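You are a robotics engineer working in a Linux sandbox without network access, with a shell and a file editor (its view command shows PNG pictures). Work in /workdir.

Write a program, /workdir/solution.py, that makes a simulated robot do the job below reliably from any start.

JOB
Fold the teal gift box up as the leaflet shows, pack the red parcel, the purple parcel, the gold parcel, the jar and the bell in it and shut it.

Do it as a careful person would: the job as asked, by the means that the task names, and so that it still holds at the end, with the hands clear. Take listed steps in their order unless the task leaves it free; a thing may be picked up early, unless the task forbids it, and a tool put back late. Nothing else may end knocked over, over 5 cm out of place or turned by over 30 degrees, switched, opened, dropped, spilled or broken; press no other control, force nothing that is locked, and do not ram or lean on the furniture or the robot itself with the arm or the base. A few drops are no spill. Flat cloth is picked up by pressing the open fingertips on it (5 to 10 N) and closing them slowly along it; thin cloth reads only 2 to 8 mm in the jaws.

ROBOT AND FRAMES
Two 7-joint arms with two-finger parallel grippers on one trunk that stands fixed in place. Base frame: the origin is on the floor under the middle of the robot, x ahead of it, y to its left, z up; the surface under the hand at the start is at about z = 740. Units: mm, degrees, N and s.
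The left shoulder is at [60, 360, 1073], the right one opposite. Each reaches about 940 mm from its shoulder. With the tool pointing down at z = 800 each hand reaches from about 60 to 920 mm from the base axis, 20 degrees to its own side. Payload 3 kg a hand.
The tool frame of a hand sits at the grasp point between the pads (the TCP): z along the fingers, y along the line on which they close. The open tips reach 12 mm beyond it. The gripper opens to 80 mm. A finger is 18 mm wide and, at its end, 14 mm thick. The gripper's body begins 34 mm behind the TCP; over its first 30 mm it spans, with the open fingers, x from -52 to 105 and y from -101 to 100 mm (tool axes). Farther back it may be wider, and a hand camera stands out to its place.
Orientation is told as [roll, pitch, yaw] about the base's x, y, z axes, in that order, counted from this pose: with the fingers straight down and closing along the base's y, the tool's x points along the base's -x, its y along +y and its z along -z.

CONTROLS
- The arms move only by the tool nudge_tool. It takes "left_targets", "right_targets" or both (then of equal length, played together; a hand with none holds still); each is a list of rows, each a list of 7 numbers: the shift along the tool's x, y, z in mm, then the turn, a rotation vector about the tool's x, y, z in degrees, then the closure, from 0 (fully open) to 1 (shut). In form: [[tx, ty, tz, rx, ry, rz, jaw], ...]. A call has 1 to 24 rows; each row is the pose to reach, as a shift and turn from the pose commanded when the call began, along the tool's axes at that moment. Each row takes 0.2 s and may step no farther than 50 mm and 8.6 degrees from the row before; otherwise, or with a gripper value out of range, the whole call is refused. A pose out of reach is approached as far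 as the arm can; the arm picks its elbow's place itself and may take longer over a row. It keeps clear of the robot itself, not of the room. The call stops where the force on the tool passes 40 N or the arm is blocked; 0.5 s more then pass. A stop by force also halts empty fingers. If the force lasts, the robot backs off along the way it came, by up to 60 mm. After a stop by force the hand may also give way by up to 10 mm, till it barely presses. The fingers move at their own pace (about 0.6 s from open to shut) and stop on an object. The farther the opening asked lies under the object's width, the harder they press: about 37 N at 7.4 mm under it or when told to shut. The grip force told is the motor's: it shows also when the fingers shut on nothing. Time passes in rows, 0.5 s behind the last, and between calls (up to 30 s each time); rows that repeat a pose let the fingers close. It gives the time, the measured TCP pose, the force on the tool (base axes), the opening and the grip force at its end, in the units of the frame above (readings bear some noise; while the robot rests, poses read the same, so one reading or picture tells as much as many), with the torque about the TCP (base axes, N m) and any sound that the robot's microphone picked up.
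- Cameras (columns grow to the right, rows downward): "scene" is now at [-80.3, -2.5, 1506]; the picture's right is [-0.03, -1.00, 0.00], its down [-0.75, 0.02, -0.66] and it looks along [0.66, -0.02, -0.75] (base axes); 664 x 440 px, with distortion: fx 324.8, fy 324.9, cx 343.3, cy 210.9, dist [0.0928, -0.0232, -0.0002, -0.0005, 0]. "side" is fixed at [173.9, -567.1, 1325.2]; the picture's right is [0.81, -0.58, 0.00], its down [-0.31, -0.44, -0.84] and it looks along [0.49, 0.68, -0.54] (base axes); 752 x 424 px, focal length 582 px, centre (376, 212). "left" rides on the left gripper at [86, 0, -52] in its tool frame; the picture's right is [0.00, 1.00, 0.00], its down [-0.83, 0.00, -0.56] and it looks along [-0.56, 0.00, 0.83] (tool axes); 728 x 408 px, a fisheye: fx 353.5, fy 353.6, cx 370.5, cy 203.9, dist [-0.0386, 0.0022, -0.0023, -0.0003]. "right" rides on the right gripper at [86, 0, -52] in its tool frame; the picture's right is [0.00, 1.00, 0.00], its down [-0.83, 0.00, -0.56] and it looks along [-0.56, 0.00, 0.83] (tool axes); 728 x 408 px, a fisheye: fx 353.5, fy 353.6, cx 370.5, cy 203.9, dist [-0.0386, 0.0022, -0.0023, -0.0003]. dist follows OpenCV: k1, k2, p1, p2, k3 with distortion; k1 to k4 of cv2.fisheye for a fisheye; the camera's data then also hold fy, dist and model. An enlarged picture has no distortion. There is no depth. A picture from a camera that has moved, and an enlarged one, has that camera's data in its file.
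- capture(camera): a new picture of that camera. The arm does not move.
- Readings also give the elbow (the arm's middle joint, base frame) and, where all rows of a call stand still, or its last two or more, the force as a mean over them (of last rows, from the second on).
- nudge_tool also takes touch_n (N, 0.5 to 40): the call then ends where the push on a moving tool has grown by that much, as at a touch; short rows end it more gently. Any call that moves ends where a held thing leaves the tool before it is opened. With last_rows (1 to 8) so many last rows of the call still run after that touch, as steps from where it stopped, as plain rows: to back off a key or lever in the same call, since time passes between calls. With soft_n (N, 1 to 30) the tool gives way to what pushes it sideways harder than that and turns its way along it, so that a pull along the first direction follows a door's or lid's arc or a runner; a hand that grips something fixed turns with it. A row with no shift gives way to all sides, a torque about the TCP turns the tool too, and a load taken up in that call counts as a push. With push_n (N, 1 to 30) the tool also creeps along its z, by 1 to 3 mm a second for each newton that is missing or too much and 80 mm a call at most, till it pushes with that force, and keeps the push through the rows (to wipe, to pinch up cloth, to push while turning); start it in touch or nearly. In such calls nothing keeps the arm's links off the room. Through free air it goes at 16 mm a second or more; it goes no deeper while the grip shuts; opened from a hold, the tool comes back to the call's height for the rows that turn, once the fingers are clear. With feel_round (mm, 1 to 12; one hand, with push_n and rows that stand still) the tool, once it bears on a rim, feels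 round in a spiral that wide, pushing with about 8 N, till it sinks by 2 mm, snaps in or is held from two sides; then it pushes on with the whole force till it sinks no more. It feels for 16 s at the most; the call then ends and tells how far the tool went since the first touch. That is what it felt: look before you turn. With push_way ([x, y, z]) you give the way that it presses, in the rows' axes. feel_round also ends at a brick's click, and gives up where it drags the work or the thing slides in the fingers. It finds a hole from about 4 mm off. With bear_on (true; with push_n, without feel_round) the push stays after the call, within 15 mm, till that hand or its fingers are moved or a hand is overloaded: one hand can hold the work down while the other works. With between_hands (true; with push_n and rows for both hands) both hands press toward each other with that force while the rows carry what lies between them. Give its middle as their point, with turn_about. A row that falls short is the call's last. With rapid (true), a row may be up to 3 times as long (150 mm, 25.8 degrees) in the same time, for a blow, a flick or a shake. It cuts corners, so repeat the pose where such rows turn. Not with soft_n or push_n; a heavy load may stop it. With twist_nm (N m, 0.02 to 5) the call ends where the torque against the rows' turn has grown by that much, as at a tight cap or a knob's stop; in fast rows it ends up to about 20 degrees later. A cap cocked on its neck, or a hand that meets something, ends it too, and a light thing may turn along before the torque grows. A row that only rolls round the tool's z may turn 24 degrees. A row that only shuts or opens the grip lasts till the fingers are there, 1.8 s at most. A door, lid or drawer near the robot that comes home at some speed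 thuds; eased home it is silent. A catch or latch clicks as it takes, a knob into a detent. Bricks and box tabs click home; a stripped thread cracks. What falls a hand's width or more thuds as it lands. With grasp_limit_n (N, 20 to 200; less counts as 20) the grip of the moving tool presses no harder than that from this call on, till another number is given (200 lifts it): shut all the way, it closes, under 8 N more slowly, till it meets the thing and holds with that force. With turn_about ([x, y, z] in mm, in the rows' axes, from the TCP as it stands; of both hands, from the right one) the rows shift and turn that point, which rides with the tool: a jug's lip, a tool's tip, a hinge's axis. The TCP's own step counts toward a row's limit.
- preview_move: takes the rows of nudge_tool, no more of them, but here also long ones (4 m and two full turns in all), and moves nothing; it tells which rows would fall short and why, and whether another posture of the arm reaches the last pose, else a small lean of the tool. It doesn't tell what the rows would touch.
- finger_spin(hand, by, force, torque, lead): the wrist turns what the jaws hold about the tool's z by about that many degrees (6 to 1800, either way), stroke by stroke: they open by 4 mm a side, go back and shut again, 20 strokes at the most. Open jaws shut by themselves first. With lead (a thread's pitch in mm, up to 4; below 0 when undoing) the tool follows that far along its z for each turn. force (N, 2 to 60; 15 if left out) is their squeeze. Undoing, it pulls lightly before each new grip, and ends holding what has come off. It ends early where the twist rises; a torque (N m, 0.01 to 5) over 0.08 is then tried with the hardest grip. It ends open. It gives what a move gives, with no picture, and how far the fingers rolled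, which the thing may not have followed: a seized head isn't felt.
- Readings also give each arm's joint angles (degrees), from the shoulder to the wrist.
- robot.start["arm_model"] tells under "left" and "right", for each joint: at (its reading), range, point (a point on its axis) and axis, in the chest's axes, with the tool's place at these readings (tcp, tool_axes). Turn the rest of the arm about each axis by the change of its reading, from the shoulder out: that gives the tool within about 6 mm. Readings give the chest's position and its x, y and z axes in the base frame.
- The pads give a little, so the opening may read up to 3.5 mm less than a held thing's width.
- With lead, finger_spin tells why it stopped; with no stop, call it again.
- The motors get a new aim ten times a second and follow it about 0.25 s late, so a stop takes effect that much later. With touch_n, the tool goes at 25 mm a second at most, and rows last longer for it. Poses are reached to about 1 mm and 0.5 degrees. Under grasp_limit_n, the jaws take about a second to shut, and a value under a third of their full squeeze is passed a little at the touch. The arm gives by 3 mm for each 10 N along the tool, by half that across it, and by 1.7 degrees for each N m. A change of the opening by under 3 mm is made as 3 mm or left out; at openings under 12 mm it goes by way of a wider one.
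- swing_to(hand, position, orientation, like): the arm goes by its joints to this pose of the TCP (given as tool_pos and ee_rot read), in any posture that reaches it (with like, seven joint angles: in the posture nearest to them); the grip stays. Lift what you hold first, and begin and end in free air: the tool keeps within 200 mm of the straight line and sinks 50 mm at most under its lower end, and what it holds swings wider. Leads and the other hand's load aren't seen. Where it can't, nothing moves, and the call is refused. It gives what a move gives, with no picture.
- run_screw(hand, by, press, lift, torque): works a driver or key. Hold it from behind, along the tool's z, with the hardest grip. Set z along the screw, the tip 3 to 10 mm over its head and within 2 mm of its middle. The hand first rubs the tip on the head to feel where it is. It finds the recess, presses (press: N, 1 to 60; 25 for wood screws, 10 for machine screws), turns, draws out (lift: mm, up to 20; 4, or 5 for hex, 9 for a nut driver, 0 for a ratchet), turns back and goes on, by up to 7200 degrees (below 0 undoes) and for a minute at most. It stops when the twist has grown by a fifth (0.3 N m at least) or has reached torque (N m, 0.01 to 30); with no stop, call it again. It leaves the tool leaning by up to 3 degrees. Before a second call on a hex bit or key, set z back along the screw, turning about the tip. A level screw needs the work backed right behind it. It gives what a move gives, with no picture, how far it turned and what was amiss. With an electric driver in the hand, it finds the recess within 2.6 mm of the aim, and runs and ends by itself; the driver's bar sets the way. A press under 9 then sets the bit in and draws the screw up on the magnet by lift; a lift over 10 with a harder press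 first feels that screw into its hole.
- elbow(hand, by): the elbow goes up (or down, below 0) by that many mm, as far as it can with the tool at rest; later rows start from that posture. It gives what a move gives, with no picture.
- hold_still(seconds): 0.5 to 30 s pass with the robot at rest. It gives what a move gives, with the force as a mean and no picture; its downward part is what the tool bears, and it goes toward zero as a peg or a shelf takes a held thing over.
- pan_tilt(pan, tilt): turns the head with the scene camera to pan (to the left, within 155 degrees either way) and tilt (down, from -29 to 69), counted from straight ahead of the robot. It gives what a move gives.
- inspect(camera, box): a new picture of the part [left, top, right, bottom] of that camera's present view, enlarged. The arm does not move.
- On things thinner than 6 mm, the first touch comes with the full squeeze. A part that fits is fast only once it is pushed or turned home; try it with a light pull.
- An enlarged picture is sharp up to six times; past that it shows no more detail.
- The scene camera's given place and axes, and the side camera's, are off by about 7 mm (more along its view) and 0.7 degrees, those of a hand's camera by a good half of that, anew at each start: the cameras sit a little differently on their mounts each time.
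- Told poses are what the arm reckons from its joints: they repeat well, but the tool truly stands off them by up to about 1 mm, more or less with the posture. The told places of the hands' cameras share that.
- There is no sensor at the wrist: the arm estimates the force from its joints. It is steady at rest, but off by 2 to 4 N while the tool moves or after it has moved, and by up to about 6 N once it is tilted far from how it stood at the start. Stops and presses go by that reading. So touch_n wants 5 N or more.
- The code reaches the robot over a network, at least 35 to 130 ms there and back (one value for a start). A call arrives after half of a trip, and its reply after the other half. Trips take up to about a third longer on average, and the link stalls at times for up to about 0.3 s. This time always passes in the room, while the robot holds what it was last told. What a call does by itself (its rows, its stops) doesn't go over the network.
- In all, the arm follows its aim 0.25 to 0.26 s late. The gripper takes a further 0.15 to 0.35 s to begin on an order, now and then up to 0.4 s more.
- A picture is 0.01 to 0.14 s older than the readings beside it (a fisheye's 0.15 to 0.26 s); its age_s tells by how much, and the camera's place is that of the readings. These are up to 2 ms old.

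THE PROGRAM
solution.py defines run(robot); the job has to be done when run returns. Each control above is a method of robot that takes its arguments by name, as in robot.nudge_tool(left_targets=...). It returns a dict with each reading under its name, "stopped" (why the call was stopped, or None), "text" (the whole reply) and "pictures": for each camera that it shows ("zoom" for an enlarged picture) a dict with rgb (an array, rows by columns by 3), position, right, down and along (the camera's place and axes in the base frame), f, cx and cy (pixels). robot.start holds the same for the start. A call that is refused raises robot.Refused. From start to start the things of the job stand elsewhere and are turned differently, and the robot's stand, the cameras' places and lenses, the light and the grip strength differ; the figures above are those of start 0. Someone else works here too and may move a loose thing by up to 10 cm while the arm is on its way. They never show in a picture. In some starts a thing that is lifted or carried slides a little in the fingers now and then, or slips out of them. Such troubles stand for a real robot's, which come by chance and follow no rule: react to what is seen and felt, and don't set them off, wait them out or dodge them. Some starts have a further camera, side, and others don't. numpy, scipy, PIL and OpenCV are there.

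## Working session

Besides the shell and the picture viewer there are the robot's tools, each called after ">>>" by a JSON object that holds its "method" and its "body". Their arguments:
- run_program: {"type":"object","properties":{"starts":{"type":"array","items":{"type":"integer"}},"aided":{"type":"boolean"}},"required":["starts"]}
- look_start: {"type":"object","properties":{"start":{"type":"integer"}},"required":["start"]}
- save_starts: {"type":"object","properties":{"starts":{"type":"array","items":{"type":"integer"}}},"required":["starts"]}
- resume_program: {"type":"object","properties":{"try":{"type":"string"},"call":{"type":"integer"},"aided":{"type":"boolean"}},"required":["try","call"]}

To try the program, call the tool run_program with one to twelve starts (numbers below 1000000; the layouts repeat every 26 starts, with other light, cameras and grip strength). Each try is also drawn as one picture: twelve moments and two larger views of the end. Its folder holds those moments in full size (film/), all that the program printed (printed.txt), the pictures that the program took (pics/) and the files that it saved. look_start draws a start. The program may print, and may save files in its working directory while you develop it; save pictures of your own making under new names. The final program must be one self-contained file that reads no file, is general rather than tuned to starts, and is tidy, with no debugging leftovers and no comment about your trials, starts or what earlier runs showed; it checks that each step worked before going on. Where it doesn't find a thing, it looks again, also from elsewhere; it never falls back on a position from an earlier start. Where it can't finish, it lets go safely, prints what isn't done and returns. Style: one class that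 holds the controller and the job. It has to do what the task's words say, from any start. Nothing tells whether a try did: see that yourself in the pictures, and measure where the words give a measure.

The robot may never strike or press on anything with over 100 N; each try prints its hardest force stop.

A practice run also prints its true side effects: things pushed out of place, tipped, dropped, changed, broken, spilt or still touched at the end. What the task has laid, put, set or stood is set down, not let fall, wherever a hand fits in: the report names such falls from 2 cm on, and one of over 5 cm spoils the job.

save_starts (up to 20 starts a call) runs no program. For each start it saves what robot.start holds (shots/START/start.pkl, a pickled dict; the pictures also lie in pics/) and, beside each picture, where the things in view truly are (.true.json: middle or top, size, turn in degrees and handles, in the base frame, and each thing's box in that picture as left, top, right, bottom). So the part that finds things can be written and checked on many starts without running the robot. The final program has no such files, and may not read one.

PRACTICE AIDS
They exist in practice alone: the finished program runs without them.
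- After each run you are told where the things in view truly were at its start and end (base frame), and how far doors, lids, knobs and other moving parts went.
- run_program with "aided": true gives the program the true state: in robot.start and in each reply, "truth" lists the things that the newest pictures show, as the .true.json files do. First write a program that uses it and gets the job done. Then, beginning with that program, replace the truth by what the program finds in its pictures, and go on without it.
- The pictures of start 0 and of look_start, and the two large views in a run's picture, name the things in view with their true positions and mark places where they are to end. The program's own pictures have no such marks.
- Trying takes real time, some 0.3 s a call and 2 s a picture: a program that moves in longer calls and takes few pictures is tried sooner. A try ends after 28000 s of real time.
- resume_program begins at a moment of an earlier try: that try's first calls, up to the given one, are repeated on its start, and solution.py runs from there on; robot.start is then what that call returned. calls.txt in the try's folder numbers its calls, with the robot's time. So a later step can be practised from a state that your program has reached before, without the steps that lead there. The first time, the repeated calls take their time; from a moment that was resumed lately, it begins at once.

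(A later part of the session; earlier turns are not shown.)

>>> {"method": "run_program", "body": {"starts": [39,65], "aided": true}}

```text
start 39: the program ran to its end; ended at 1300 s after 771 calls; force stops 4, the hardest at 51 N; side effects: none; picture: runs/111_start39/film.png
truly, at the start (base frame, mm): teal gift box middle [402.0, 179.0, 741.0], turned 19.0 degrees; red parcel middle [299.0, -54.0, 757.0], turned -152.0 degrees; teal gift box inside top [401.0, 180.0, 743.0], turned 19.0 degrees; purple parcel middle [625.0, -159.0, 757.0], turned -20.0 degrees; gold parcel middle [253.0, -198.0, 757.0], turned 94.0 degrees; jar middle [460.0, -80.0, 756.0], turned -15.0 degrees; bell middle [456.0, -173.0, 757.0], turned 2.0 degrees; wish box leaflet middle [716.0, 140.0, 873.0], turned -91.0 degrees; wooden elephant middle [514.0, -452.0, 791.0], turned -86.0 degrees; teal gift box right side middle [538.0, 226.0, 741.0], turned to 0.0 degrees (shut 90.0, open 0.0); teal gift box right front ear middle [570.0, 132.0, 741.0], turned to -0.0 degrees (shut 90.0, open 0.0); teal gift box right back ear middle [506.0, 317.0, 741.0], turned to 0.0 degrees (shut 90.0, open 0.0); red saddle middle [398.0, -345.0, 760.0], turned -5.0 degrees; red wheel with axle middle [398.0, -470.0, 768.0], turned -69.0 degrees; teal gift box right lid wing middle [466.0, 403.0, 741.0], turned to 0.0 degrees (shut 90.0, open 0.0); teal gift box front wall middle [433.0, 87.0, 741.0], turned to -0.0 degrees (shut 90.0, open 0.0)
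truly, at the end (base frame, mm): teal gift box middle [362.0, 112.0, 741.0], turned -89.0 degrees; red parcel middle [370.0, 190.0, 760.0], turned -180.0 degrees; teal gift box inside top [364.0, 112.0, 743.0], turned -89.0 degrees; purple parcel middle [369.0, 140.0, 760.0], turned 0.0 degrees; gold parcel middle [372.0, 40.0, 760.0], turned 0.0 degrees; jar middle [345.0, 88.0, 759.0], turned 4.0 degrees; bell middle [395.0, 90.0, 760.0], turned 26.0 degrees; wooden elephant middle [514.0, -452.0, 791.0], turned -86.0 degrees; red wheel with axle middle [398.0, -470.0, 768.0], turned -69.0 degrees; red wheel with axle middle [318.0, -470.0, 768.0], turned -69.0 degrees; red saddle middle [398.0, -345.0, 760.0], turned -5.0 degrees; toy elephant cart leaflet middle [737.0, -670.0, 873.0], turned -90.0 degrees; hamper tray middle [453.0, 740.0, 755.0], turned -90.0 degrees; folded teal t-shirt middle [451.0, 785.0, 754.0], turned -90.0 degrees; yellow seat middle [303.0, -345.0, 751.0], turned 3.0 degrees; elephant ears middle [533.0, -857.0, 770.0], turned -90.0 degrees
truly, parts that move: teal gift box right side turns from 90 (shut) to 0 (open) degrees: 0 at the start, 0 to 159.7 on the way, 90.6 at the end; teal gift box right front ear turns from 90 (shut) to 0 (open) degrees: -0 at the start, -75.3 to 158.2 on the way, 89.6 at the end; teal gift box right back ear turns from 90 (shut) to 0 (open) degrees: 0 at the start, -75.2 to 160.7 on the way, 89.4 at the end; teal gift box right lid wing turns from 90 (shut) to 0 (open) degrees: 0 at the start, 0 to 99.1 on the way, 87.7 at the end; teal gift box front wall turns from 90 (shut) to 0 (open) degrees: -0 at the start, -1.5 to 90.9 on the way, 89.4 at the end; teal gift box lid flap turns from 90 (shut) to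 0 (open) degrees: 0 at the start, -2.4 to 116.3 on the way, 84.8 at the end; teal gift box back wall turns from 90 (shut) to 0 (open) degrees: -0 at the start, -1.8 to 90.5 on the way, 87.3 at the end; teal gift box lid turns from 90 (shut) to 0 (open) degrees: 0 at the start, -0.9 to 94.8 on the way, 94.8 at the end

start 65: the program ran to its end; ended at 1049 s after 638 calls; force stops 1, the hardest at 49 N; side effects: none; picture: runs/111_start65/film.png
truly, at the start (base frame, mm): teal gift box middle [402.0, 179.0, 741.0], turned 19.0 degrees; red parcel middle [299.0, -54.0, 757.0], turned -152.0 degrees; teal gift box inside top [401.0, 180.0, 743.0], turned 19.0 degrees; purple parcel middle [625.0, -159.0, 757.0], turned -20.0 degrees; gold parcel middle [253.0, -198.0, 757.0], turned 94.0 degrees; jar middle [460.0, -80.0, 756.0], turned -15.0 degrees; bell middle [456.0, -173.0, 757.0], turned 2.0 degrees; wish box leaflet middle [716.0, 140.0, 873.0], turned -91.0 degrees; teal gift box right front ear middle [570.0, 132.0, 741.0], turned to -0.0 degrees (shut 90.0, open 0.0); teal gift box right side middle [538.0, 226.0, 741.0], turned to 0.0 degrees (shut 90.0, open 0.0); teal gift box right back ear middle [506.0, 317.0, 741.0], turned to 0.0 degrees (shut 90.0, open 0.0); red saddle middle [398.0, -345.0, 760.0], turned -5.0 degrees; teal gift box front wall middle [433.0, 87.0, 741.0], turned to -0.0 degrees (shut 90.0, open 0.0); teal gift box wall top middle [441.0, 63.0, 741.0], turned to -0.0 degrees (shut 90.0, open 0.0); wooden elephant middle [514.0, -452.0, 791.0], turned -86.0 degrees; teal gift box inner wall middle [450.0, 39.0, 741.0], turned to 0.0 degrees (shut 90.0, open 0.0)
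truly, at the end (base frame, mm): teal gift box middle [366.0, 118.0, 741.0], turned -90.0 degrees; red parcel middle [371.0, 195.0, 760.0], turned -180.0 degrees; teal gift box inside top [368.0, 118.0, 743.0], turned -90.0 degrees; purple parcel middle [370.0, 145.0, 760.0], turned 0.0 degrees; gold parcel middle [373.0, 45.0, 760.0], turned 1.0 degrees; jar middle [347.0, 93.0, 759.0], turned 4.0 degrees; bell middle [399.0, 97.0, 760.0], turned 27.0 degrees; wooden elephant middle [514.0, -452.0, 791.0], turned -86.0 degrees; red wheel with axle middle [398.0, -470.0, 768.0], turned -69.0 degrees; red wheel with axle middle [318.0, -470.0, 768.0], turned -69.0 degrees; red saddle middle [398.0, -345.0, 760.0], turned -5.0 degrees; toy elephant cart leaflet middle [737.0, -670.0, 873.0], turned -90.0 degrees; hamper tray middle [453.0, 740.0, 755.0], turned -90.0 degrees; folded teal t-shirt middle [451.0, 785.0, 754.0], turned -90.0 degrees; yellow seat middle [303.0, -345.0, 751.0], turned 3.0 degrees; elephant ears middle [533.0, -857.0, 770.0], turned -90.0 degrees
truly, parts that move: teal gift box right front ear turns from 90 (shut) to 0 (open) degrees: -0 at the start, -75.3 to 158.8 on the way, 89.6 at the end; teal gift box right side turns from 90 (shut) to 0 (open) degrees: 0 at the start, 0 to 159.7 on the way, 91.1 at the end; teal gift box right back ear turns from 90 (shut) to 0 (open) degrees: 0 at the start, -75.3 to 159.8 on the way, 89.4 at the end; teal gift box front wall turns from 90 (shut) to 0 (open) degrees: -0 at the start, -0 to 90.9 on the way, 89.4 at the end; teal gift box wall top turns from 90 (shut) to 0 (open) degrees: -0 at the start, -0 to 99.1 on the way, 81.9 at the end; teal gift box inner wall turns from 90 (shut) to 0 (open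) degrees: 0 at the start, 0 to 103.9 on the way, 97.1 at the end; teal gift box right lid wing turns from 90 (shut) to 0 (open) degrees: 0 at the start, -0.2 to 97.9 on the way, 87.8 at the end; teal gift box lid flap turns from 90 (shut) to 0 (open) degrees: 0 at the start, -2.4 to 116.5 on the way, 84.8 at the end
```

```bash
cd /workdir; ./q 150 '!!|STOP|Error|shut\?|REFUSED|place '
```

```text
06:44:14
== 111_start39
 place (302 208 -120) margin 14 edge 207
 place (307 120 -90) margin -13 edge 207
 place (307 120 -90) margin 5 edge 207
 place (312 120 -90) margin 15 edge 207
 #171 fold_ear:1049 STOP stopped in row 18 (right hand): the force on the tool passed its limit at 40 N (the readings are from after the stop); the co
!! fold_side: stopped in row 18 (right hand): the force on the tool passed its limit at 40 N (the readings are from after the stop); the commanded pos
 place (312 120 -90) margin 15 edge 207
 #212 fold_ear:1049 STOP stopped in row 17 (right hand): the force on the tool passed its limit at 47 N (the readings are from after the stop); the co
!! fold_side: stopped in row 17 (right hand): the force on the tool passed its limit at 47 N (the readings are from after the stop); the commanded pos
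 place (312 120 -90) margin 15 edge 207
 #253 fold_ear:1049 STOP stopped in row 17 (right hand): the force on the tool passed its limit at 49 N (the readings are from after the stop); the co
!! fold_side: stopped in row 17 (right hand): the force on the tool passed its limit at 49 N (the readings are from after the stop); the commanded pos
 place (312 120 -90) margin 15 edge 207
 place (302 208 -120) margin 14 edge 207
 place (312 144 -90) margin 15 edge 207
 #419 roll_front:1157 STOP stopped in row 7 (right hand): the force on the tool passed its limit at 51 N (the readings are from after the stop); the c
!! fold_front: stopped in row 7 (right hand): the force on the tool passed its limit at 51 N (the readings are from after the stop); the commanded pos
 place (312 144 -90) margin 15 edge 207
 place (312 184 -90) margin 15 edge 207
 #690 shut? False BW38/40 LID3/0 FL/59
 place (367 112 -90) margin 18 edge 207
 #720 shut? False BW38/39 LID3/0 FL/59
 #768 shut? True BW88/87 LID103/95 FL/85
!! Done.
== 111_start65
 place (302 208 -120) margin 14 edge 207
 place (302 120 -90) margin -13 edge 207
 place (317 120 -90) margin -4 edge 207
 place (317 120 -90) margin 12 edge 207
 place (317 120 -90) margin 12 edge 207
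 place (302 208 -120) margin 14 edge 207
 place (312 152 -90) margin 17 edge 207
 #290 roll_front:1157 STOP stopped in row 7 (right hand): the force on the tool passed its limit at 49 N (the readings are from after the stop); the c
!! fold_front: stopped in row 7 (right hand): the force on the tool passed its limit at 49 N (the readings are from after the stop); the commanded pos
 place (312 152 -90) margin 17 edge 207
 #345 lock_front:1177 STOP stopped in row 5 (right hand): the held thing left the tool; the commanded pose is now the measured one
 place (312 184 -90) margin 15 edge 207
 #555 shut? False BW38/40 LID3/0 FL/60
 place (372 120 -90) margin 15 edge 207
 #585 shut? False BW37/39 LID4/0 FL/60
 #634 shut? True BW88/87 LID94/95 FL/85
!! Done.
```

```bash
cd /workdir; echo 39; sed -n '/^#160 /,/^#173 /p' runs/111_start39/full.txt | cut -c1-170; grep -E '^#(21[0-2]|25[1-3]|29[0-9]) ' runs/111_start39/full.txt | cut -c1-170; echo 65; grep -E 'drag|roll_front|prop|raise_front|push_side' runs/111_start65/full.txt | sed 's/ q([^)]*)//g' | cut -c1-140 | sed -n '8,48p'
```

```text
39
#212 t359 fold_ear:1049 R(124 -99 38) F(2 -0 -1) w55.7 g0 q(12 25 42 152 -46 17 94) RF29 BW0 LB0 LS56 RS94 WT0 FW-1 LID0 IW1
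#253 t431 fold_ear:1049 R(124 -100 39) F(1 -1 -0) w56.0 g0 q(20 22 36 153 -40 15 91) RF25 BW0 LS56 LB0 RS94 WT0 LID0 FW-2 IW1
#293 t497 fold_ear:1049 R(120 -66 36) F(1 -3 -2) w56.3 g0 q(17 24 35 150 -39 17 88) RF115 RS91 BW0 LB0 LS56 FW-0 WT1 LID-0 IW1
#294 t499 fold_ear:1051 R(116 -43 36) F(1 -2 -2) w17.4 g0 q(16 25 35 147 -38 18 85) RF158 RS86 BW0 LB0 LS56 FW-0 RB-42 LID-0 WT1
#295 t501 fold_ear:1053 L(-63 63 15) F(-7 5 24) w49.6 g0 q(-40 37 51 151 -83 28 -2) R(116 -43 36) F(2 -2 -2) w17.4 g1 q(16 25 35 147 -38 18 85) RF158 RS87 BW0 LB0 LS56 FW
#296 t503 fold_ear:1054 R(117 -88 96) F(1 -0 -1) w56.3 g0 q(-0 12 60 155 -19 22 77) BW0 RF88 LB0 LS56 RS85 LID-0 LW1 FW-0 WT1
#297 t508 fold_ear:1049 R(120 67 36) F(1 0 -0) w56.3 g1 q(9 30 33 136 -44 24 80) RB121 RS90 BW0 LB0 LS56 RW0 RF88 LID-0 LW1
#298 t510 fold_ear:1051 R(115 44 36) F(2 0 -1) w17.1 g0 q(12 29 33 138 -44 22 83) RB161 RS87 BW0 LB0 LS56 RF88 LID-0 LW1 RW0
#299 t512 fold_ear:1053 L(-63 63 15) F(-6 5 24) w49.6 g0 q(-40 37 51 151 -83 28 -2) R(115 44 36) F(1 0 -1) w17.1 g1 q(12 29 33 138 -44 22 83) RB161 RS87 BW0 LB0 LS56 RF88
65
#139 t219 drag:842 R(130 -1 26) F(1 2 -0) w64.0 g0 RS58 RB0 RF0 FW0 BW-0 WT-0 RW0 IW-0 LID-0
#140 t221 drag:843 R(122 1 40) F(1 1 -1) w2.6 g38 RS87 RB0 RF0 BW0 FW0 WT-0 RW0 IW-0 LID-0
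#141 t222 drag:849 R(121 -0 37) F(2 1 -0) w2.6 g38 RS88 RB0 RF0 BW0 FW0 WT-0 RW0 IW-0 LID-0
#142 t224 drag:853 R(122 0 112) F(2 2 -1) w39.6 g0 RS58 RB0 RF0 BW0 FW0 WT-0 RW0 IW-0 LID-0
#162 t253 push_side:1028 R(108 25 38) F(10 -1 2) w0.0 g30 RS138 BW0 RB-6 LB0 LS57 RF-6 LID-0 LW1 FW0
#163 t254 push_side:1031 R(102 25 30) F(21 -2 20) w0.0 g29 RS151 RB-38 BW0 LB0 LS57 RF-38 LID-0 LW1 FW0
#164 t263 push_side:1032 L(-63 61 15) F(-5 -1 27) w50.0 g0 R(99 25 26) F(10 -0 8) w0.0 g29 RS160 RB-75 BW0 LB0 LS57 RF-75 LID-0 LW1 FW0
#165 t265 push_side:1033 R(146 25 118) F(0 1 -0) w0.0 g30 BW0 LB0 LS57 RS94 RB-42 LID-0 RF-42 LW1 FW0
#174 t290 push_side:1028 R(131 25 49) F(24 1 9) w0.0 g25 RS92 RB89 BW0 LB0 LS57 RF89 LID-0 LW1 FW0
#175 t291 push_side:1032 L(-64 62 15) F(-9 1 28) w50.0 g0 R(131 25 49) F(23 1 8) w0.0 g26 RS92 RB89 BW0 LB0 LS57 RF89 LID-0 LW1 FW0
#176 t292 push_side:1033 R(145 24 119) F(-0 -0 -1) w0.0 g26 BW0 LB0 LS57 RS92 RB89 LID-0 RF89 LW1 FW0
#193 t322 drag:840 R(116 -0 67) F(1 1 -0) w64.0 g0 RS92 RB89 RF88 FW0 BW0 WT0 IW0 RW0 LID0
#196 t324 drag:842 R(115 -0 26) F(2 1 0) w64.0 g0 RS92 RF88 RB89 FW0 BW0 WT0 IW0 RW0 LID0
#197 t325 drag:843 R(121 1 40) F(1 0 -2) w2.6 g38 RS88 RB89 RF88 FW0 BW0 WT0 RW0 IW0 LID0
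#198 t328 drag:849 R(121 1 37) F(-1 2 -2) w2.6 g38 RS89 RB89 RF88 FW0 BW0 WT0 RW0 IW0 LID0
#199 t329 drag:852 R(112 0 36) F(2 2 2) w4.8 g38 RS92 RB89 RF88 FW0 BW0 WT0 IW0 RW0 LID-0
#200 t331 drag:853 R(121 0 112) F(-0 1 -0) w40.0 g0 RS92 RB89 RF88 BW0 FW0 WT0 RW0 IW0 LID-0
#222 t362 push_side:1028 L(-109 -44 38) F(-9 0 8) w0.0 g27 LS139 LF-8 RS92 RB89 RF88 BW0 FW0 LB-8 WT0
#223 t364 push_side:1031 L(-103 -44 29) F(-16 -3 29) w0.0 g27 LS151 LF-41 RS92 RB89 RF88 BW0 FW0 LB-41 WT0
#224 t372 push_side:1032 L(-101 -44 26) F(-9 1 18) w0.0 g27 R(56 16 16) F(5 3 18) w50.0 g0 LF-78 LS160 RS92 RB89 RF88 BW0 FW0 LB-78 WT0
#225 t374 push_side:1033 L(-145 -44 117) F(0 2 1) w0.0 g27 RS92 RB89 RF88 BW0 LF-44 LS95 FW0 WT0 LB-44
#234 t399 push_side:1028 L(-130 -45 48) F(-23 -4 4) w0.0 g28 LS92 LF91 RS92 RB89 RF88 BW0 LB88 FW1 WT0
#235 t400 push_side:1032 L(-130 -45 48) F(-22 -4 4) w0.0 g28 R(59 16 16) F(12 5 20) w50.0 g0 LS92 LF91 RS92 RB89 RF88 BW0 LB88 FW1 WT0
#236 t402 push_side:1033 L(-145 -44 117) F(1 2 2) w0.0 g28 RS92 RB89 RF88 BW0 LS92 LF91 FW1 WT0 LB88
#255 t437 drag:840 R(116 -0 67) F(0 2 -1) w64.0 g0 RS92 RB89 RF88 BW0 FW1 WT0 IW0 RW0 LF91
#258 t438 drag:842 R(116 0 26) F(0 2 -0) w64.0 g0 RS92 RB89 RF88 BW0 FW1 WT0 IW0 RW0 LF91
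#259 t440 drag:843 R(121 -0 40) F(-0 2 -3) w2.6 g38 RS88 RB89 RF88 BW-0 FW1 WT0 RW0 IW0 LF90
#260 t442 drag:849 R(121 1 37) F(1 1 -1) w2.6 g38 RS88 RB89 RF88 BW0 FW1 WT0 RW0 IW0 LF90
#261 t444 drag:852 R(112 0 36) F(2 2 2) w4.8 g38 RS92 RB89 RF88 BW-0 FW1 WT0 IW0 RW0 LF90
#262 t445 drag:853 R(122 -0 112) F(-0 2 -2) w40.0 g0 RS92 RB89 RF88 FW0 BW0 WT0 RW0 IW0 LF90
#276 t470 prop_front:1097 L(-91 71 72) F(1 1 2) w40.0 g0 LB88 LS92 BW0 RF88 LW1 LF90 LID-0 IW0 WT0
#280 t473 prop_front:1099 L(-93 70 26) F(1 1 2) w2.6 g38 LB90 LS92 BW0 LW1 LF90 RF88 LID-0 IW0 WT0
#281 t475 prop_front:1101 L(-92 76 28) F(-0 0 3) w2.6 g38 LB90 LS92 BW9 RF88 LW1 IW0 WT0 LF90 LID2
#282 t477 prop_front:1102 R(29 -117 45) F(0 1 -1) w79.9 g0 LB90 WT0 FW0 IW0 LS92 RF88 BW9 LW1 LF90
#283 t481 prop_front:1103 L(-92 70 15) F(1 -1 30) w79.5 g0 LB88 WT7 IW6 FW17 LS92 RF88 BW0 LW1 LF90
#284 t484 raise_front:1129 R(33 -37 98) F(2 -4 -0) w79.9 g0 LB88 IW5 WT6 LS92 FW91 BW0 RF90 RS92 LW1
#285 t486 raise_front:1130 R(29 -146 134) F(1 1 -2) w79.9 g0 LB88 LS92 IW1 BW0 WT1 LW1 FW44 LF90 RF89
#289 t490 roll_front:1152 R(33 -101 96) F(-1 -3 -3) w36.3 g0 LB88 IW5 WT6 LS92 FW91 BW0 RF90 LW1 LF90
#290 t491 roll_front:1157 R(32 -72 78) F(1 0 6) w36.6 g0 LB88 IW10 WT39 FW91 LS92 RF95 BW0 RS92 LW1
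  #290 roll_front:1157 STOP stopped in row 7 (right hand): the force on the tool passed its limit at 49 N (the readings are from after the s
#305 t521 drag:840 R(119 -0 67) F(1 1 -0) w63.6 g0 RS92 RB89 RF88 FW50 WT20 IW1 BW0 RW0 LF90
```

```bash
cd /workdir; ls; wc -l src/*.py final.py; cat solution.py; cat src/h_front.py
```

```text
__pycache__
arm.py
c2.py
c3.py
c4.py
c5.py
c6.py
can.py
dev.py
f
final.py
fold.py
lib.py
m
mock.py
p
pics
prim.py
q
runs
shots
solution.py
src
start0
tools
trace.pkl
view
   152 src/a_head.py
    25 src/b_init.py
   214 src/c_see.py
    92 src/d_table.py
   185 src/e_move.py
   104 src/f_find.py
   129 src/f_place.py
   186 src/g_sides.py
   126 src/h_front.py
   111 src/i_lid.py
   244 src/j_pack.py
   135 src/k_shut.py
    25 src/z_run.py
  1728 final.py
  3456 total
import sys; sys.path.insert(0,'/workdir')
from dev import *
def run(robot): start(robot)

    # ------------------------------------------------------------------ the front wall

    def prop_front(self, *hooking):
        """Tip the blank by a back ear while the right hand gets under the strip; press it flat."""
        def pose(pitch, height, opening):
            tip = turn(U, -pitch)
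            return self.at(BACK_V * V + tip @ vec(-92, -4, height), tip @ tool(0), opening)

        self.go(-1, pose(0, 100, 40), pose(0, 60, 40))
        self.confirm()
        self.go(-1, pose(0, 14, 40), *[pose(0, 14, 0)] * 3)
        check(1.2 < self.opening(-1) < 7, 'the ear is not in the grip')
        self.go(-1, pose(12, 15, 0), swing=3, holding=True)
        self.go(1, *hooking)
        self.go(-1, pose(6, 14, 0), *[pose(6, 14, 80)] * 4,
                *[pose(0, height, 80) for height in (14, 9, 5, 3, -1, -5)], swing=3)

    def raise_front(self):
        """Hook a pad's upper ledge under the strip and swing it up.

        The strip overhangs the table, unless the robot's own stand lies under it.
        """
        axes = turn(U, 22) @ tool(180, -14)

        def ledge(v, height, up=18):
            return self.at(vec(30, v, height), axes, 80, -V, 40, up)

        def pose(angle, out=0):
            length, up = (87, 18) if angle < 68 else (70, 0)
            return ledge(FRONT_V - length * cos(angle) - (1.5 + out) * sin(angle),
                         1.5 + length * sin(angle) - (1.5 + out) * cos(angle), up)

        arc = 3, 8, 15, 23, 31, 39, 48, 57, 66, 75, 84, 92, 96, 96
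        if self.place[0] < 420:
            self.prop_front(ledge(-186, 110), ledge(-186, 35), ledge(-170, 35), ledge(-157, 35))
            arc = arc[3:]
        else:
            self.hold_down(-1, *FRONT_HOLD)
            self.go(1, ledge(-186, 110), ledge(-186, 20), ledge(-186, -4),
                    ledge(-174, -4), ledge(-162, -4))
        self.go(1, *map(pose, arc))
        self.go(1, pose(84), pose(70), pose(58), pose(48), pose(45, 8), raised(pose(45, 8), 10),
                ledge(-170, 90), ledge(-185, 125))
        self.angle['front wall'] = 44

    def roll_front(self):
        """Push the front wall up against the ears and the rest of the strip over them."""
        def way(angle):
            return vec(0, -cos(angle), sin(angle))

        def pose(wall, curl, length, tip, back, out=0):
            top = min(90, max(curl / 2, curl - 12))
            point = (vec(30, FRONT_V, 1.5) + 45 * way(wall) + 7 * way(wall + top)
                     + length * way(wall + curl) + (1.5 + out) * way(wall + curl - 90))
            return self.at(point, turn(U, tip) @ tool(180, -14), 37, V, 37 / 2 + back)

        def curled(curl):
            length, tip = (np.interp(curl, (46, 70, 80, 100, 112, 124, 135), values) for values in (
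                (35, 36, 27, 27, 28, 31, 36), (5, 12, 16, 16, 12, 6, 0)))
            return pose(90, curl, length, tip, 10 * (curl < 75), -3)

        start = self.angle['front wall'] + 1
        bent = np.clip(self.angle['wall top'] + self.angle['inner wall'], 0, 92)
        self.go(1, raised(pose(start, bent, 34, 5, 10, 28), 55), pose(start, bent, 34, 5, 10, 28),
                pose(start, bent, 34, 5, 10, 5),
                *[pose(wall, bent + 8, 34, 5, 10)
                  for wall in np.linspace(min(start + 10, 90), 90, 5)])
        self.angle.update({'front wall': 50, 'wall top': 30, 'inner wall': 3})
        self.go(1, *[curled(curl) for curl in (22, 34, 46, 58, 70, 80, 90, 100) if curl > bent + 7])
        self.angle['wall top'] = 55
        curl = 106
        for _ in range(14):
            self.go(1, curled(curl), step=8)
            force = self.reading(1, 'wrist_force')[2]
            if force > 12:
                self.go(1, *[curled(94)] * 4)
            elif curl == 135:
                self.angle.update({'front wall': 89, 'wall top': 90, 'inner wall': 50})
                return
            curl = min(curl + 6 * (force < 24), 135)
        check(False, 'the strip is jammed on an ear')

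    def lock_front(self):
        """Squeeze the inner wall against the front wall and press its tabs into their slots."""
        def pose(span, height, opening, tip=0):
            return self.at(vec(30, FRONT_V - 1.5 + span / 2, height), turn(U, tip) @ tool(180),
                           opening)

        self.go(1, pose(37, 21, 37), pose(33, 17, 30), pose(30, 13, 30), pose(30, 10, 30))
        self.go(1, pose(27, 11, 23), pose(24, 11, 23), pose(23, 11, 23))
        self.go(1, pose(20, 12, 0), pose(17, 12, 0), pose(15, 12, 0), pose(13, 12, 0))
        for cycles in (10, 4, 4):
            for tip in (12, -12) * cycles:
                if self.opening(1) < 9.7:
                    break
                self.go(1, pose(self.opening(1), 14, 0, tip), swing=6)
            self.go(1, pose(10, 12, 6.5), pose(10, 12, 6.5), swing=6)
            for height in (2, -1):
                if self.clicks < 2:
                    self.go(1, pose(10, height, 6.5), step=2)
            if self.clicks >= 2:
                break
            self.go(1, pose(10, 12, 6.5), pose(10, 14, 0, 12), pose(10, 14, 0, -12), swing=6)
        self.go(1, pose(10, 11, 6.5), pose(10, 12, 30), pose(10, 12, 30), pose(10, 90, 30))
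        self.angle.update({'front wall': 89.5, 'wall top': 84, 'inner wall': 96})
        check(self.clicks, 'the tabs have not clicked')

    def fold_front(self):
        """Roll the front strip over the ears, while the left hand holds the back of the base."""
        creases = {'front wall': (0, 92)}
        if self.angle['wall top']:
            creases.update({'wall top': (0, 100), 'inner wall': (0, 100)})
        self.settle(FRONTING, creases if self.angle['front wall'] else None)
        self.hover({1: self.at(vec(90, -150, 130), tool(180, -14), 80),
                    -1: self.at(vec(-80, 60, 110), tool(0, -10), 80)}, creases, SWIVEL)
        if self.angle['front wall'] < 30:
            self.raise_front()
            self.look({'front wall': (0, 60)})
            check(self.angle['front wall'] > 30, 'the front wall has not come up')
        else:
            self.hold_down(-1, *FRONT_HOLD)
        self.roll_front()
        self.rise(-1, 100)
        self.go(-1, self.at(vec(-220, 60, 130), tool(0), 80))
        self.lock_front()
```

```bash
cd /workdir; cat src/a_head.py src/b_init.py src/e_move.py
```

```text
"""Fold the teal gift box, pack five presents into it and shut it.

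Lengths are in mm and angles in degrees. The box frame has its origin on the table under the
middle of the box's base, u along the front wall, v toward the lid and z up. For the work the
blank is turned so that the lid points away from the robot; u then points to the robot's right.
A waypoint is (TCP position, tool axes, jaw opening) in the base frame.
"""
import re

import cv2
import numpy as np
from scipy.optimize import least_squares, minimize
from scipy.spatial.transform import Rotation

TABLE, TABLE_THICKNESS, LEAFLET_SLOPE = 740.0, 25.0, 0.35
TEAL = np.array([64.0, 143.0, 146.0])
CELL = 4
GRID = np.dstack(np.mgrid[100:1200:CELL, -600:900:CELL, TABLE:TABLE + 1][..., 0]).astype(float)
U, V, Z = np.eye(3)
DOWN = np.diag([-1.0, 1.0, -1.0])
HAND = {-1: 'left', 1: 'right'}
SIDE = {-1: 'left side', 1: 'right side'}
END = {-1: 'front', 1: 'back'}
SHOULDER = {-1: np.array([60.0, 360.0]), 1: np.array([60.0, -360.0])}
PARKED = {-1: np.array([480.0, 540.0, 1050.0]), 1: np.array([480.0, -540.0, 1050.0])}
TIP, PAD, VERTICAL_REACH, SWIVEL, BATCH, CARRY, IN_THE_WAY = 12, 9, 785, 33, 21, 56, 13
HAND_BODY = [(x, y, z) for y in range(-100, 101, 25)
             for x, z in ((-19, -35), (19, -35), (-30, -100), (30, -100))]
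HAND_BODY += [(x, y, z) for x in (-52, 108) for y in (-15, 15) for z in (-42, -80)]
FRONT_HOLD = -55, 82, 80, 8
CORNER_APPROACH = (45, 45), (10, 25), (6, 5), (6, 0)
# How back wall, lid, flap and wings may stand, from open to shut.
LID_STANCES = ((40, 0, 60, 52), (44, 34, 60, 52), (64, 44, 60, 54), (87, 72, 80, 88),
               (87, 93, 86, 88))

SIDE_U, SIDE_HEIGHT, EAR_V = 121.5, 44.5, 71.0
FRONT_V, BACK_V, LID_V, FLAP_V = -74.0, 74.2, 119.3, 257.5
WING_U, WING_WIDTH = 116.4, 34.5

# Each panel: its parent and its outline on the flat blank, anticlockwise, the crease first.
PANELS = {
    'base': (None, [(-121.5, -74), (121.5, -74), (121.5, 74.2), (-121.5, 74.2)]),
    'front wall': ('base', [(121.5, -74), (-121.5, -74), (-121.5, -119), (121.5, -119)]),
    'wall top': ('front wall', [(118, -119), (-118, -119), (-118, -126), (118, -126)]),
    'inner wall': ('wall top', [(117.5, -126), (-117.5, -126), (-116, -168.5), (116, -168.5)]),
    'back wall': ('base', [(-121, 74.2), (121, 74.2), (121, 119.3), (-121, 119.3)]),
    'lid': ('back wall', [(-116.4, 119.3), (116.4, 119.3), (116.4, 257.5), (-116.4, 257.5)]),
    'flap': ('lid', [(-110.5, 257.5), (110.5, 257.5), (99.5, 294), (-99.5, 294)]),
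    'right side': ('base', [(121.5, 71), (121.5, -71), (165.7, -71), (165.7, 71)]),
    'right front ear': ('right side', [(164.5, -71), (124, -71), (124, -128.5), (154, -128.5),
                                       (164.5, -108)]),
    'right back ear': ('right side', [(124, 71), (164.5, 71), (164.5, 105), (154, 124.5),
                                      (124, 124.5)]),
    'right wing': ('lid', [(116.4, 250.5), (116.4, 126), (126, 130.5), (136, 141), (145, 153),
                           (152.5, 167), (152.5, 236)]),
}
PANELS.update({name.replace('right', 'left'): (parent.replace('right', 'left'),
                                               [(-u, v) for u, v in ring[1::-1] + ring[:1:-1]])
               for name, (parent, ring) in PANELS.items() if 'right' in name})


def check(condition, trouble):
    if not condition:
        raise RuntimeError(trouble)


def vec(*parts):
    return np.array(parts, float)


def sin(angle):
    return np.sin(np.radians(angle))


def cos(angle):
    return np.cos(np.radians(angle))


def unit(vectors):
    return vectors / np.linalg.norm(vectors, axis=-1, keepdims=True)


def turn(axis, angle):
    return Rotation.from_rotvec(np.radians(angle) * np.asarray(axis, float)).as_matrix()


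def tool(yaw, lean=0):
    """Tool axes: fingers down, leant about the jaws' line (below 0: camera down), then yawed."""
    return turn(Z, yaw) @ turn(V, lean) @ DOWN


def solid(*rings):
    """Points round a body of revolution, from (radius, height) pairs."""
    return np.array([(r * cos(a), r * sin(a), z) for r, z in rings for a in range(0, 360, 20)])


def raised(waypoint, by):
    return (waypoint[0] + by * Z, *waypoint[1:])


def patch(half_width, near, far, height):
    """Points that cover a level rectangle of the box frame."""
    return np.array([(u, v, height) for u in np.linspace(-half_width, half_width, 15)
                     for v in np.linspace(near, far, int((far - near) / 30) + 2)])


def beyond(value, low, high):
    """How far a value lies outside a range."""
    return abs(value - np.clip(value, low, high))


# Where the box should lie for each stage: the room that it and the hands need, how far in from
# the table's edge, the best x and y, and for points (hand, u, v) how far from that shoulder.
BLANK = np.r_[patch(152, -170, 245, 0), patch(105, 270, 296, 0)]
SIDING = {1: dict(zone=np.r_[BLANK, patch(252, -115, 135, 20)], depth=(60, 135), ideal=(490, 190),
                  reach={(1, 0, 0): (0, 795), (1, 204, -95): (290, 950),
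                         (-1, -62, 16): (345, 950)}),
          -1: dict(zone=np.r_[BLANK, patch(202, -115, 115, 20) - 50 * U],
                   depth=(60, 135), ideal=(490, 190), yaws=(-90, -120),
                   reach={(1, 0, 0): (0, 795), (-1, -204, -95): (280, 950),
                          (1, 62, 16): (395, 950)})}
FRONTING = dict(zone=np.r_[BLANK, patch(200, -115, 115, 30)], depth=(60, 135), ideal=(490, 190),
                reach={(1, 0, 0): (0, 810), (1, 90, -150): (415, 950), (-1, -117, 60): (325, 950)})
LIDDING = dict(zone=np.r_[patch(135, -90, 296, 0), patch(245, 100, 290, 30)],
               depth=(45, 260), ideal=(490, 180),
               reach={(1, 0, 200): (0, 910), (-1, -400, 200): (0, 762)})
PACKING = dict(zone=np.r_[patch(155, -80, 100, 0), patch(215, 100, 250, 30),
                          patch(120, 200, 290, 170)],
               depth=(80, 260), ideal=(490, 150), reach={(1, 0, 6): (0, 780)})
SHUTTING = dict(zone=np.r_[patch(170, -130, 130, 0), patch(120, 200, 290, 150)],
                depth=(70, 260), ideal=(490, 190),
                reach={(1, 0, 0): (0, 815), (-1, 15, 85): (0, 675), (-1, -150, 10): (320, 950),
                       (-1, -50, -100): (285, 950)})
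# The open box as blocks that a hand keeps clear of: their middles (u, v) and half sizes.
BOX = {'left wall': ((-121.5, 0), (3, 76, 47)), 'right wall': ((121.5, 0), (3, 76, 47)),
       'front wall': ((0, -71), (123, 5, 47)), 'back wall': ((0, 85), (123, 15, 47)),
       'lid': ((0, 165), (142, 65, 165))}
PARCEL = np.array([(x, y, z) for x in (-49, -24, 0, 24, 49) for y in (-23.5, 0, 23.5)
                   for z in (5, 33)])
# Each present: its shape; its hue, hue range and least saturation; its width where it is held,
# the fingertips' height there and the opening that holds it gently; in the box, the u
# where it comes down, the u to which it pushes, and its final u and v.
PRESENTS = {
    'red parcel': (PARCEL, (0, 22, 0.55), (50, 19, 46), (-72, -72, -72, 6)),
    'purple parcel': (PARCEL, (300, 38, 0.45), (50, 19, 46), (-4, -10, -4, 6)),
    'gold parcel': (PARCEL, (41, 18, 0.56), (50, 19, 46), (65, 35.5, 73, 6)),
    'jar': (solid((18, 2), (19.5, 30), (18, 33)), (108, 48, 0.22), (41, 17, 37), (22, 22, 22, -19)),
    'bell': (solid((19, 2), (18, 9), (14, 19), (4, 33)), (38, 18, 0.55), (12, 26, 3),
             (22, 22, 22, 30)),
}


class GiftBoxJob:
    """Sees the box and the presents, moves the two arms and does the job."""

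    def __init__(self, robot):
        self.robot = robot
        self.state = robot.start
        self.arms = {hand: robot.start['arm_model'][name] for hand, name in HAND.items()}
        self.aim = {hand: self.measured(hand) for hand in HAND}
        self.place = vec(0, 0, 0)
        self.angle = dict.fromkeys(PANELS, 0.0)
        self.support = {}
        self.things = {}
        self.packed = {}
        self.grasps = []
        self.narrowest = dict.fromkeys(PRESENTS, np.inf)
        self.strength = 20
        self.floor = dict.fromkeys(HAND, 1.0)
        self.overview = self.edge = self.table_end = None
        self.clicks = 0
        self.mount = {camera: np.zeros(6) for camera in ('scene', 'left', 'right')}
        self.tint = dict.fromkeys(self.mount, np.ones(3))
        self.outline = {name: np.array([(u, v, 0) for u, v in ring], float)
                        for name, (_, ring) in PANELS.items()}
        self.rim = self.sample_rim()


    # ------------------------------------------------------------------ moving

    def reading(self, hand, name):
        return np.array(self.state[f'{HAND[hand]}_{name}'], float)

    def opening(self, hand):
        return float(self.reading(hand, 'gripper_width'))

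    def squeeze(self, hand):
        return float(self.reading(hand, 'grip_force'))

    def measured(self, hand):
        axes = Rotation.from_euler('xyz', self.reading(hand, 'ee_rot'), degrees=True).as_matrix()
        return self.reading(hand, 'tool_pos'), axes @ DOWN, self.opening(hand)

    def at(self, point, axes, opening, way=U, reach=0, up=0):
        """The waypoint that brings a point of the hand to a point in the box frame.

        The hand's point lies `up` above the fingertips and `reach` from their middle, along
        whichever of the tool's x and y lies nearer to `way`.
        """
        along = way @ axes[:, :2]
        index = abs(along).argmax()
        offset = np.sign(along[index]) * reach * axes[:, index] + (TIP - up) * axes[:, 2]
        box = turn(Z, self.place[2])
        return vec(*self.place[:2], TABLE) + box @ (point - offset), box @ axes, opening

    @staticmethod
    def tilt_and_yaw(hand, axes):
        """Tool axes as a tilt and a yaw, the yaw counted within that wrist's range."""
        axis = np.cross(axes[:, 2], Z)
        size = np.linalg.norm(axis)
        tilt = axis / max(size, 1e-9) * np.degrees(np.arctan2(size, -axes[2, 2]))
        level = turn(tilt, -1) @ axes @ DOWN
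        least = 65 * hand - 175
        yaw = np.degrees(np.arctan2(level[1, 0], level[0, 0]))
        return vec(*tilt[:2], (yaw - least) % 360 + least)

    def between(self, hand, start, end, count):
        """Even steps from one waypoint to another, round the arm's own shoulder.

        The jaws get their order at once.
        """
        parts = np.linspace(*[np.r_[position, self.tilt_and_yaw(hand, axes)]
                              for position, axes, _ in (start, end)], count + 1)
        ways = parts[:, :2] - SHOULDER[hand]
        radii = np.linalg.norm(ways, axis=1, keepdims=True)
        parts[:, :2] += unit(ways) * np.maximum(np.linspace(*np.minimum(radii[[0, -1]], 420),
                                                            count + 1) - radii, 0)
        return [(part[:3], turn((*part[3:5], 0), 1) @ tool(part[5]), end[2]) for part in parts]

    def rows(self, ways, step, swing):
        """The hands' ways, cut into rows that are short enough and played together."""
        rows = {hand: [self.aim[hand]] for hand in ways}
        for ends in zip(*ways.values()):
            count = 1
            for hand, end in zip(ways, ends):
                positions, axes, _ = zip(*self.between(hand, rows[hand][-1], end, 8))
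                turns = Rotation.from_matrix(axes)
                angle = 8 * np.degrees((turns[:-1].inv() * turns[1:]).magnitude().max())
                length = 8 * np.linalg.norm(np.diff(positions, axis=0), axis=1).max()
                count = max(count, int(max(angle / swing, length / step) + 0.999))
            for hand, end in zip(ways, ends):
                rows[hand] += self.between(hand, rows[hand][-1], end, count)[1:]
        return {hand: row[1:] for hand, row in rows.items()}

    def nudge(self, rows, **options):
        targets = {}
        for hand, row in rows.items():
            origin, frame, _ = self.aim[hand]
            targets[f'{HAND[hand]}_targets'] = [
                np.r_[(position - origin) @ frame,
                      Rotation.from_matrix(frame.T @ axes).as_rotvec(degrees=True),
                      np.clip(1 - opening / 80, 0, 1)].tolist() for position, axes, opening in row]
        self.state = self.robot.nudge_tool(**targets, **options)
        self.clicks += self.state['text'].count('click')
        self.strength = max(self.strength, *map(self.squeeze, HAND))
        halted = self.state['stopped'] or 'short by' in self.state['text']
        for hand, row in rows.items():
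            self.aim[hand] = (*self.measured(hand)[:2], row[-1][2]) if halted else row[-1]

    def move(self, ways, step=40, swing=8.2, holding=False, **options):
        """Take each hand through its waypoints, all at the same pace.

        A stop is a trouble, unless card that was only being pushed has slid off the fingers.
        """
        rows = self.rows(ways, step, swing)
        while any(rows.values()):
            batch = {hand: row[:BATCH] for hand, row in rows.items()}
            self.nudge(batch, **options)
            stop, done = self.state['stopped'], BATCH
            if stop:
                check('left the tool' in stop and not holding, stop)
                done = max(int(re.search(r'\d+|$', stop).group() or 1) - 1, 1)
            else:
                check(all(np.linalg.norm(self.aim[hand][0] - row[-1][0]) < 15
                          for hand, row in batch.items()), 'a pose is out of reach')
            rows = self.rows({hand: row[done:] for hand, row in rows.items()}, step, swing + 0.2)

    def go(self, hand, *waypoints, **options):
        self.move({hand: waypoints}, **options)

    def lower(self, hand, waypoint):
        """Feel down to a waypoint; tells how far over it the hand has met something.

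        The force reading wavers in motion, so a touch counts only if it comes twice at one height.
        """
        met = np.inf
        while True:
            self.nudge(self.rows({hand: [waypoint]}, 3, 8), touch_n=9)
            over, stop = self.aim[hand][0][2] - waypoint[0][2], self.state['stopped']
            check('left the tool' not in (stop or ''), stop)
            if not stop or over < 1 or met - over < 2:
                return max(over, 0)
            met = over

    def wait(self, seconds):
        self.state = self.robot.hold_still(seconds=seconds)

    def rise(self, hand, height):
        lift = max(TABLE + height - self.aim[hand][0][2], 0)
        self.go(hand, raised(self.aim[hand], lift / 10), raised(self.aim[hand], lift))

    def set_elbow(self, hand, swivel=0):
        """Stand an elbow upright or swing it outward by up to an angle, while the hand stays."""
        position, axes, _ = self.aim[hand]
        arm, joints = self.arms[hand], self.reading(hand, 'joint angles')

        def misfit(angles):
            frame, shift, points = np.eye(3), vec(*self.state['chest position']), []
            for point, axis, change in zip(arm['point'], arm['axis'], angles - arm['at']):
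                points.append(frame @ point + shift)
                frame = frame @ turn(axis, change)
                shift = points[-1] - frame @ point
            line = unit(points[4] - points[0])
            aside = turn(line, hand * swivel) @ unit(np.cross(line, Z))
            return np.r_[frame @ arm['tcp'] + shift - position, (points[3] - points[0]) @ aside / 5,
                         200 * (frame @ np.transpose(arm['tool_axes']) - axes).ravel()]

        way = position[:2] - SHOULDER[hand]
        heading = hand * np.degrees(np.arctan2(way[1], way[0]))
        seed = vec(heading - 1.6 * swivel, 10 + swivel, 2 * swivel, joints[3], -swivel, 55, 0)
        seed[6] = min(range(-200, 120, 20),
                      key=lambda roll: abs(misfit(np.r_[seed[:6], roll])).sum())
        like = least_squares(misfit, seed, bounds=np.transpose(arm['range']), max_nfev=25).x
        possible = beyond(like[6], *arm['range'][6] + vec(15, -15)) == 0 or not swivel
        if possible and abs(like - joints).max() > 12:
            orientation = Rotation.from_matrix(axes @ DOWN).as_euler('xyz', degrees=True)
            try:
                self.state = self.robot.swing_to(
                    hand=HAND[hand], position=position.tolist(), orientation=orientation.tolist(),
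                    like=like.tolist())
            except self.robot.Refused:
                possible = False
        if swivel and not possible:
            self.set_elbow(hand, max(swivel - 17, 0))

    def park(self, *hands):
        """Take hands up and out of the head camera's view of the table; lift their force limit."""
        self.move({hand: [raised(self.aim[hand], max(TABLE + 240 - self.aim[hand][0][2], 0)),
                          (PARKED[hand], tool(0), 80)] for hand in hands}, grasp_limit_n=200)
        for hand in hands:
            self.set_elbow(hand)

    def back_off(self, *hands):
        """Loosen the grips and draw the hands out of the work."""
        for hand in hands:
            position, axes, opening = self.measured(hand)
            if position[2] < TABLE + 280:
                loose = position + 2 * Z, axes, min(opening + 8, 80)
                self.aim[hand] = position, axes, opening
                drawn = (position - 45 * axes[:, 2] + 25 * Z, *loose[1:])
                self.nudge(self.rows({hand: [loose] * 3 + [drawn, raised(drawn, 50)]}, 20, 8))
                self.aim[hand] = self.measured(hand)

    def attempt(self, step, *arguments):
        """Run a step; if it goes wrong, say so and back off."""
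        try:
            step(*arguments)
        except (RuntimeError, self.robot.Refused) as trouble:
            print(f'{step.__name__}: {trouble}')
            self.back_off(*HAND)
            return False
        return True
```

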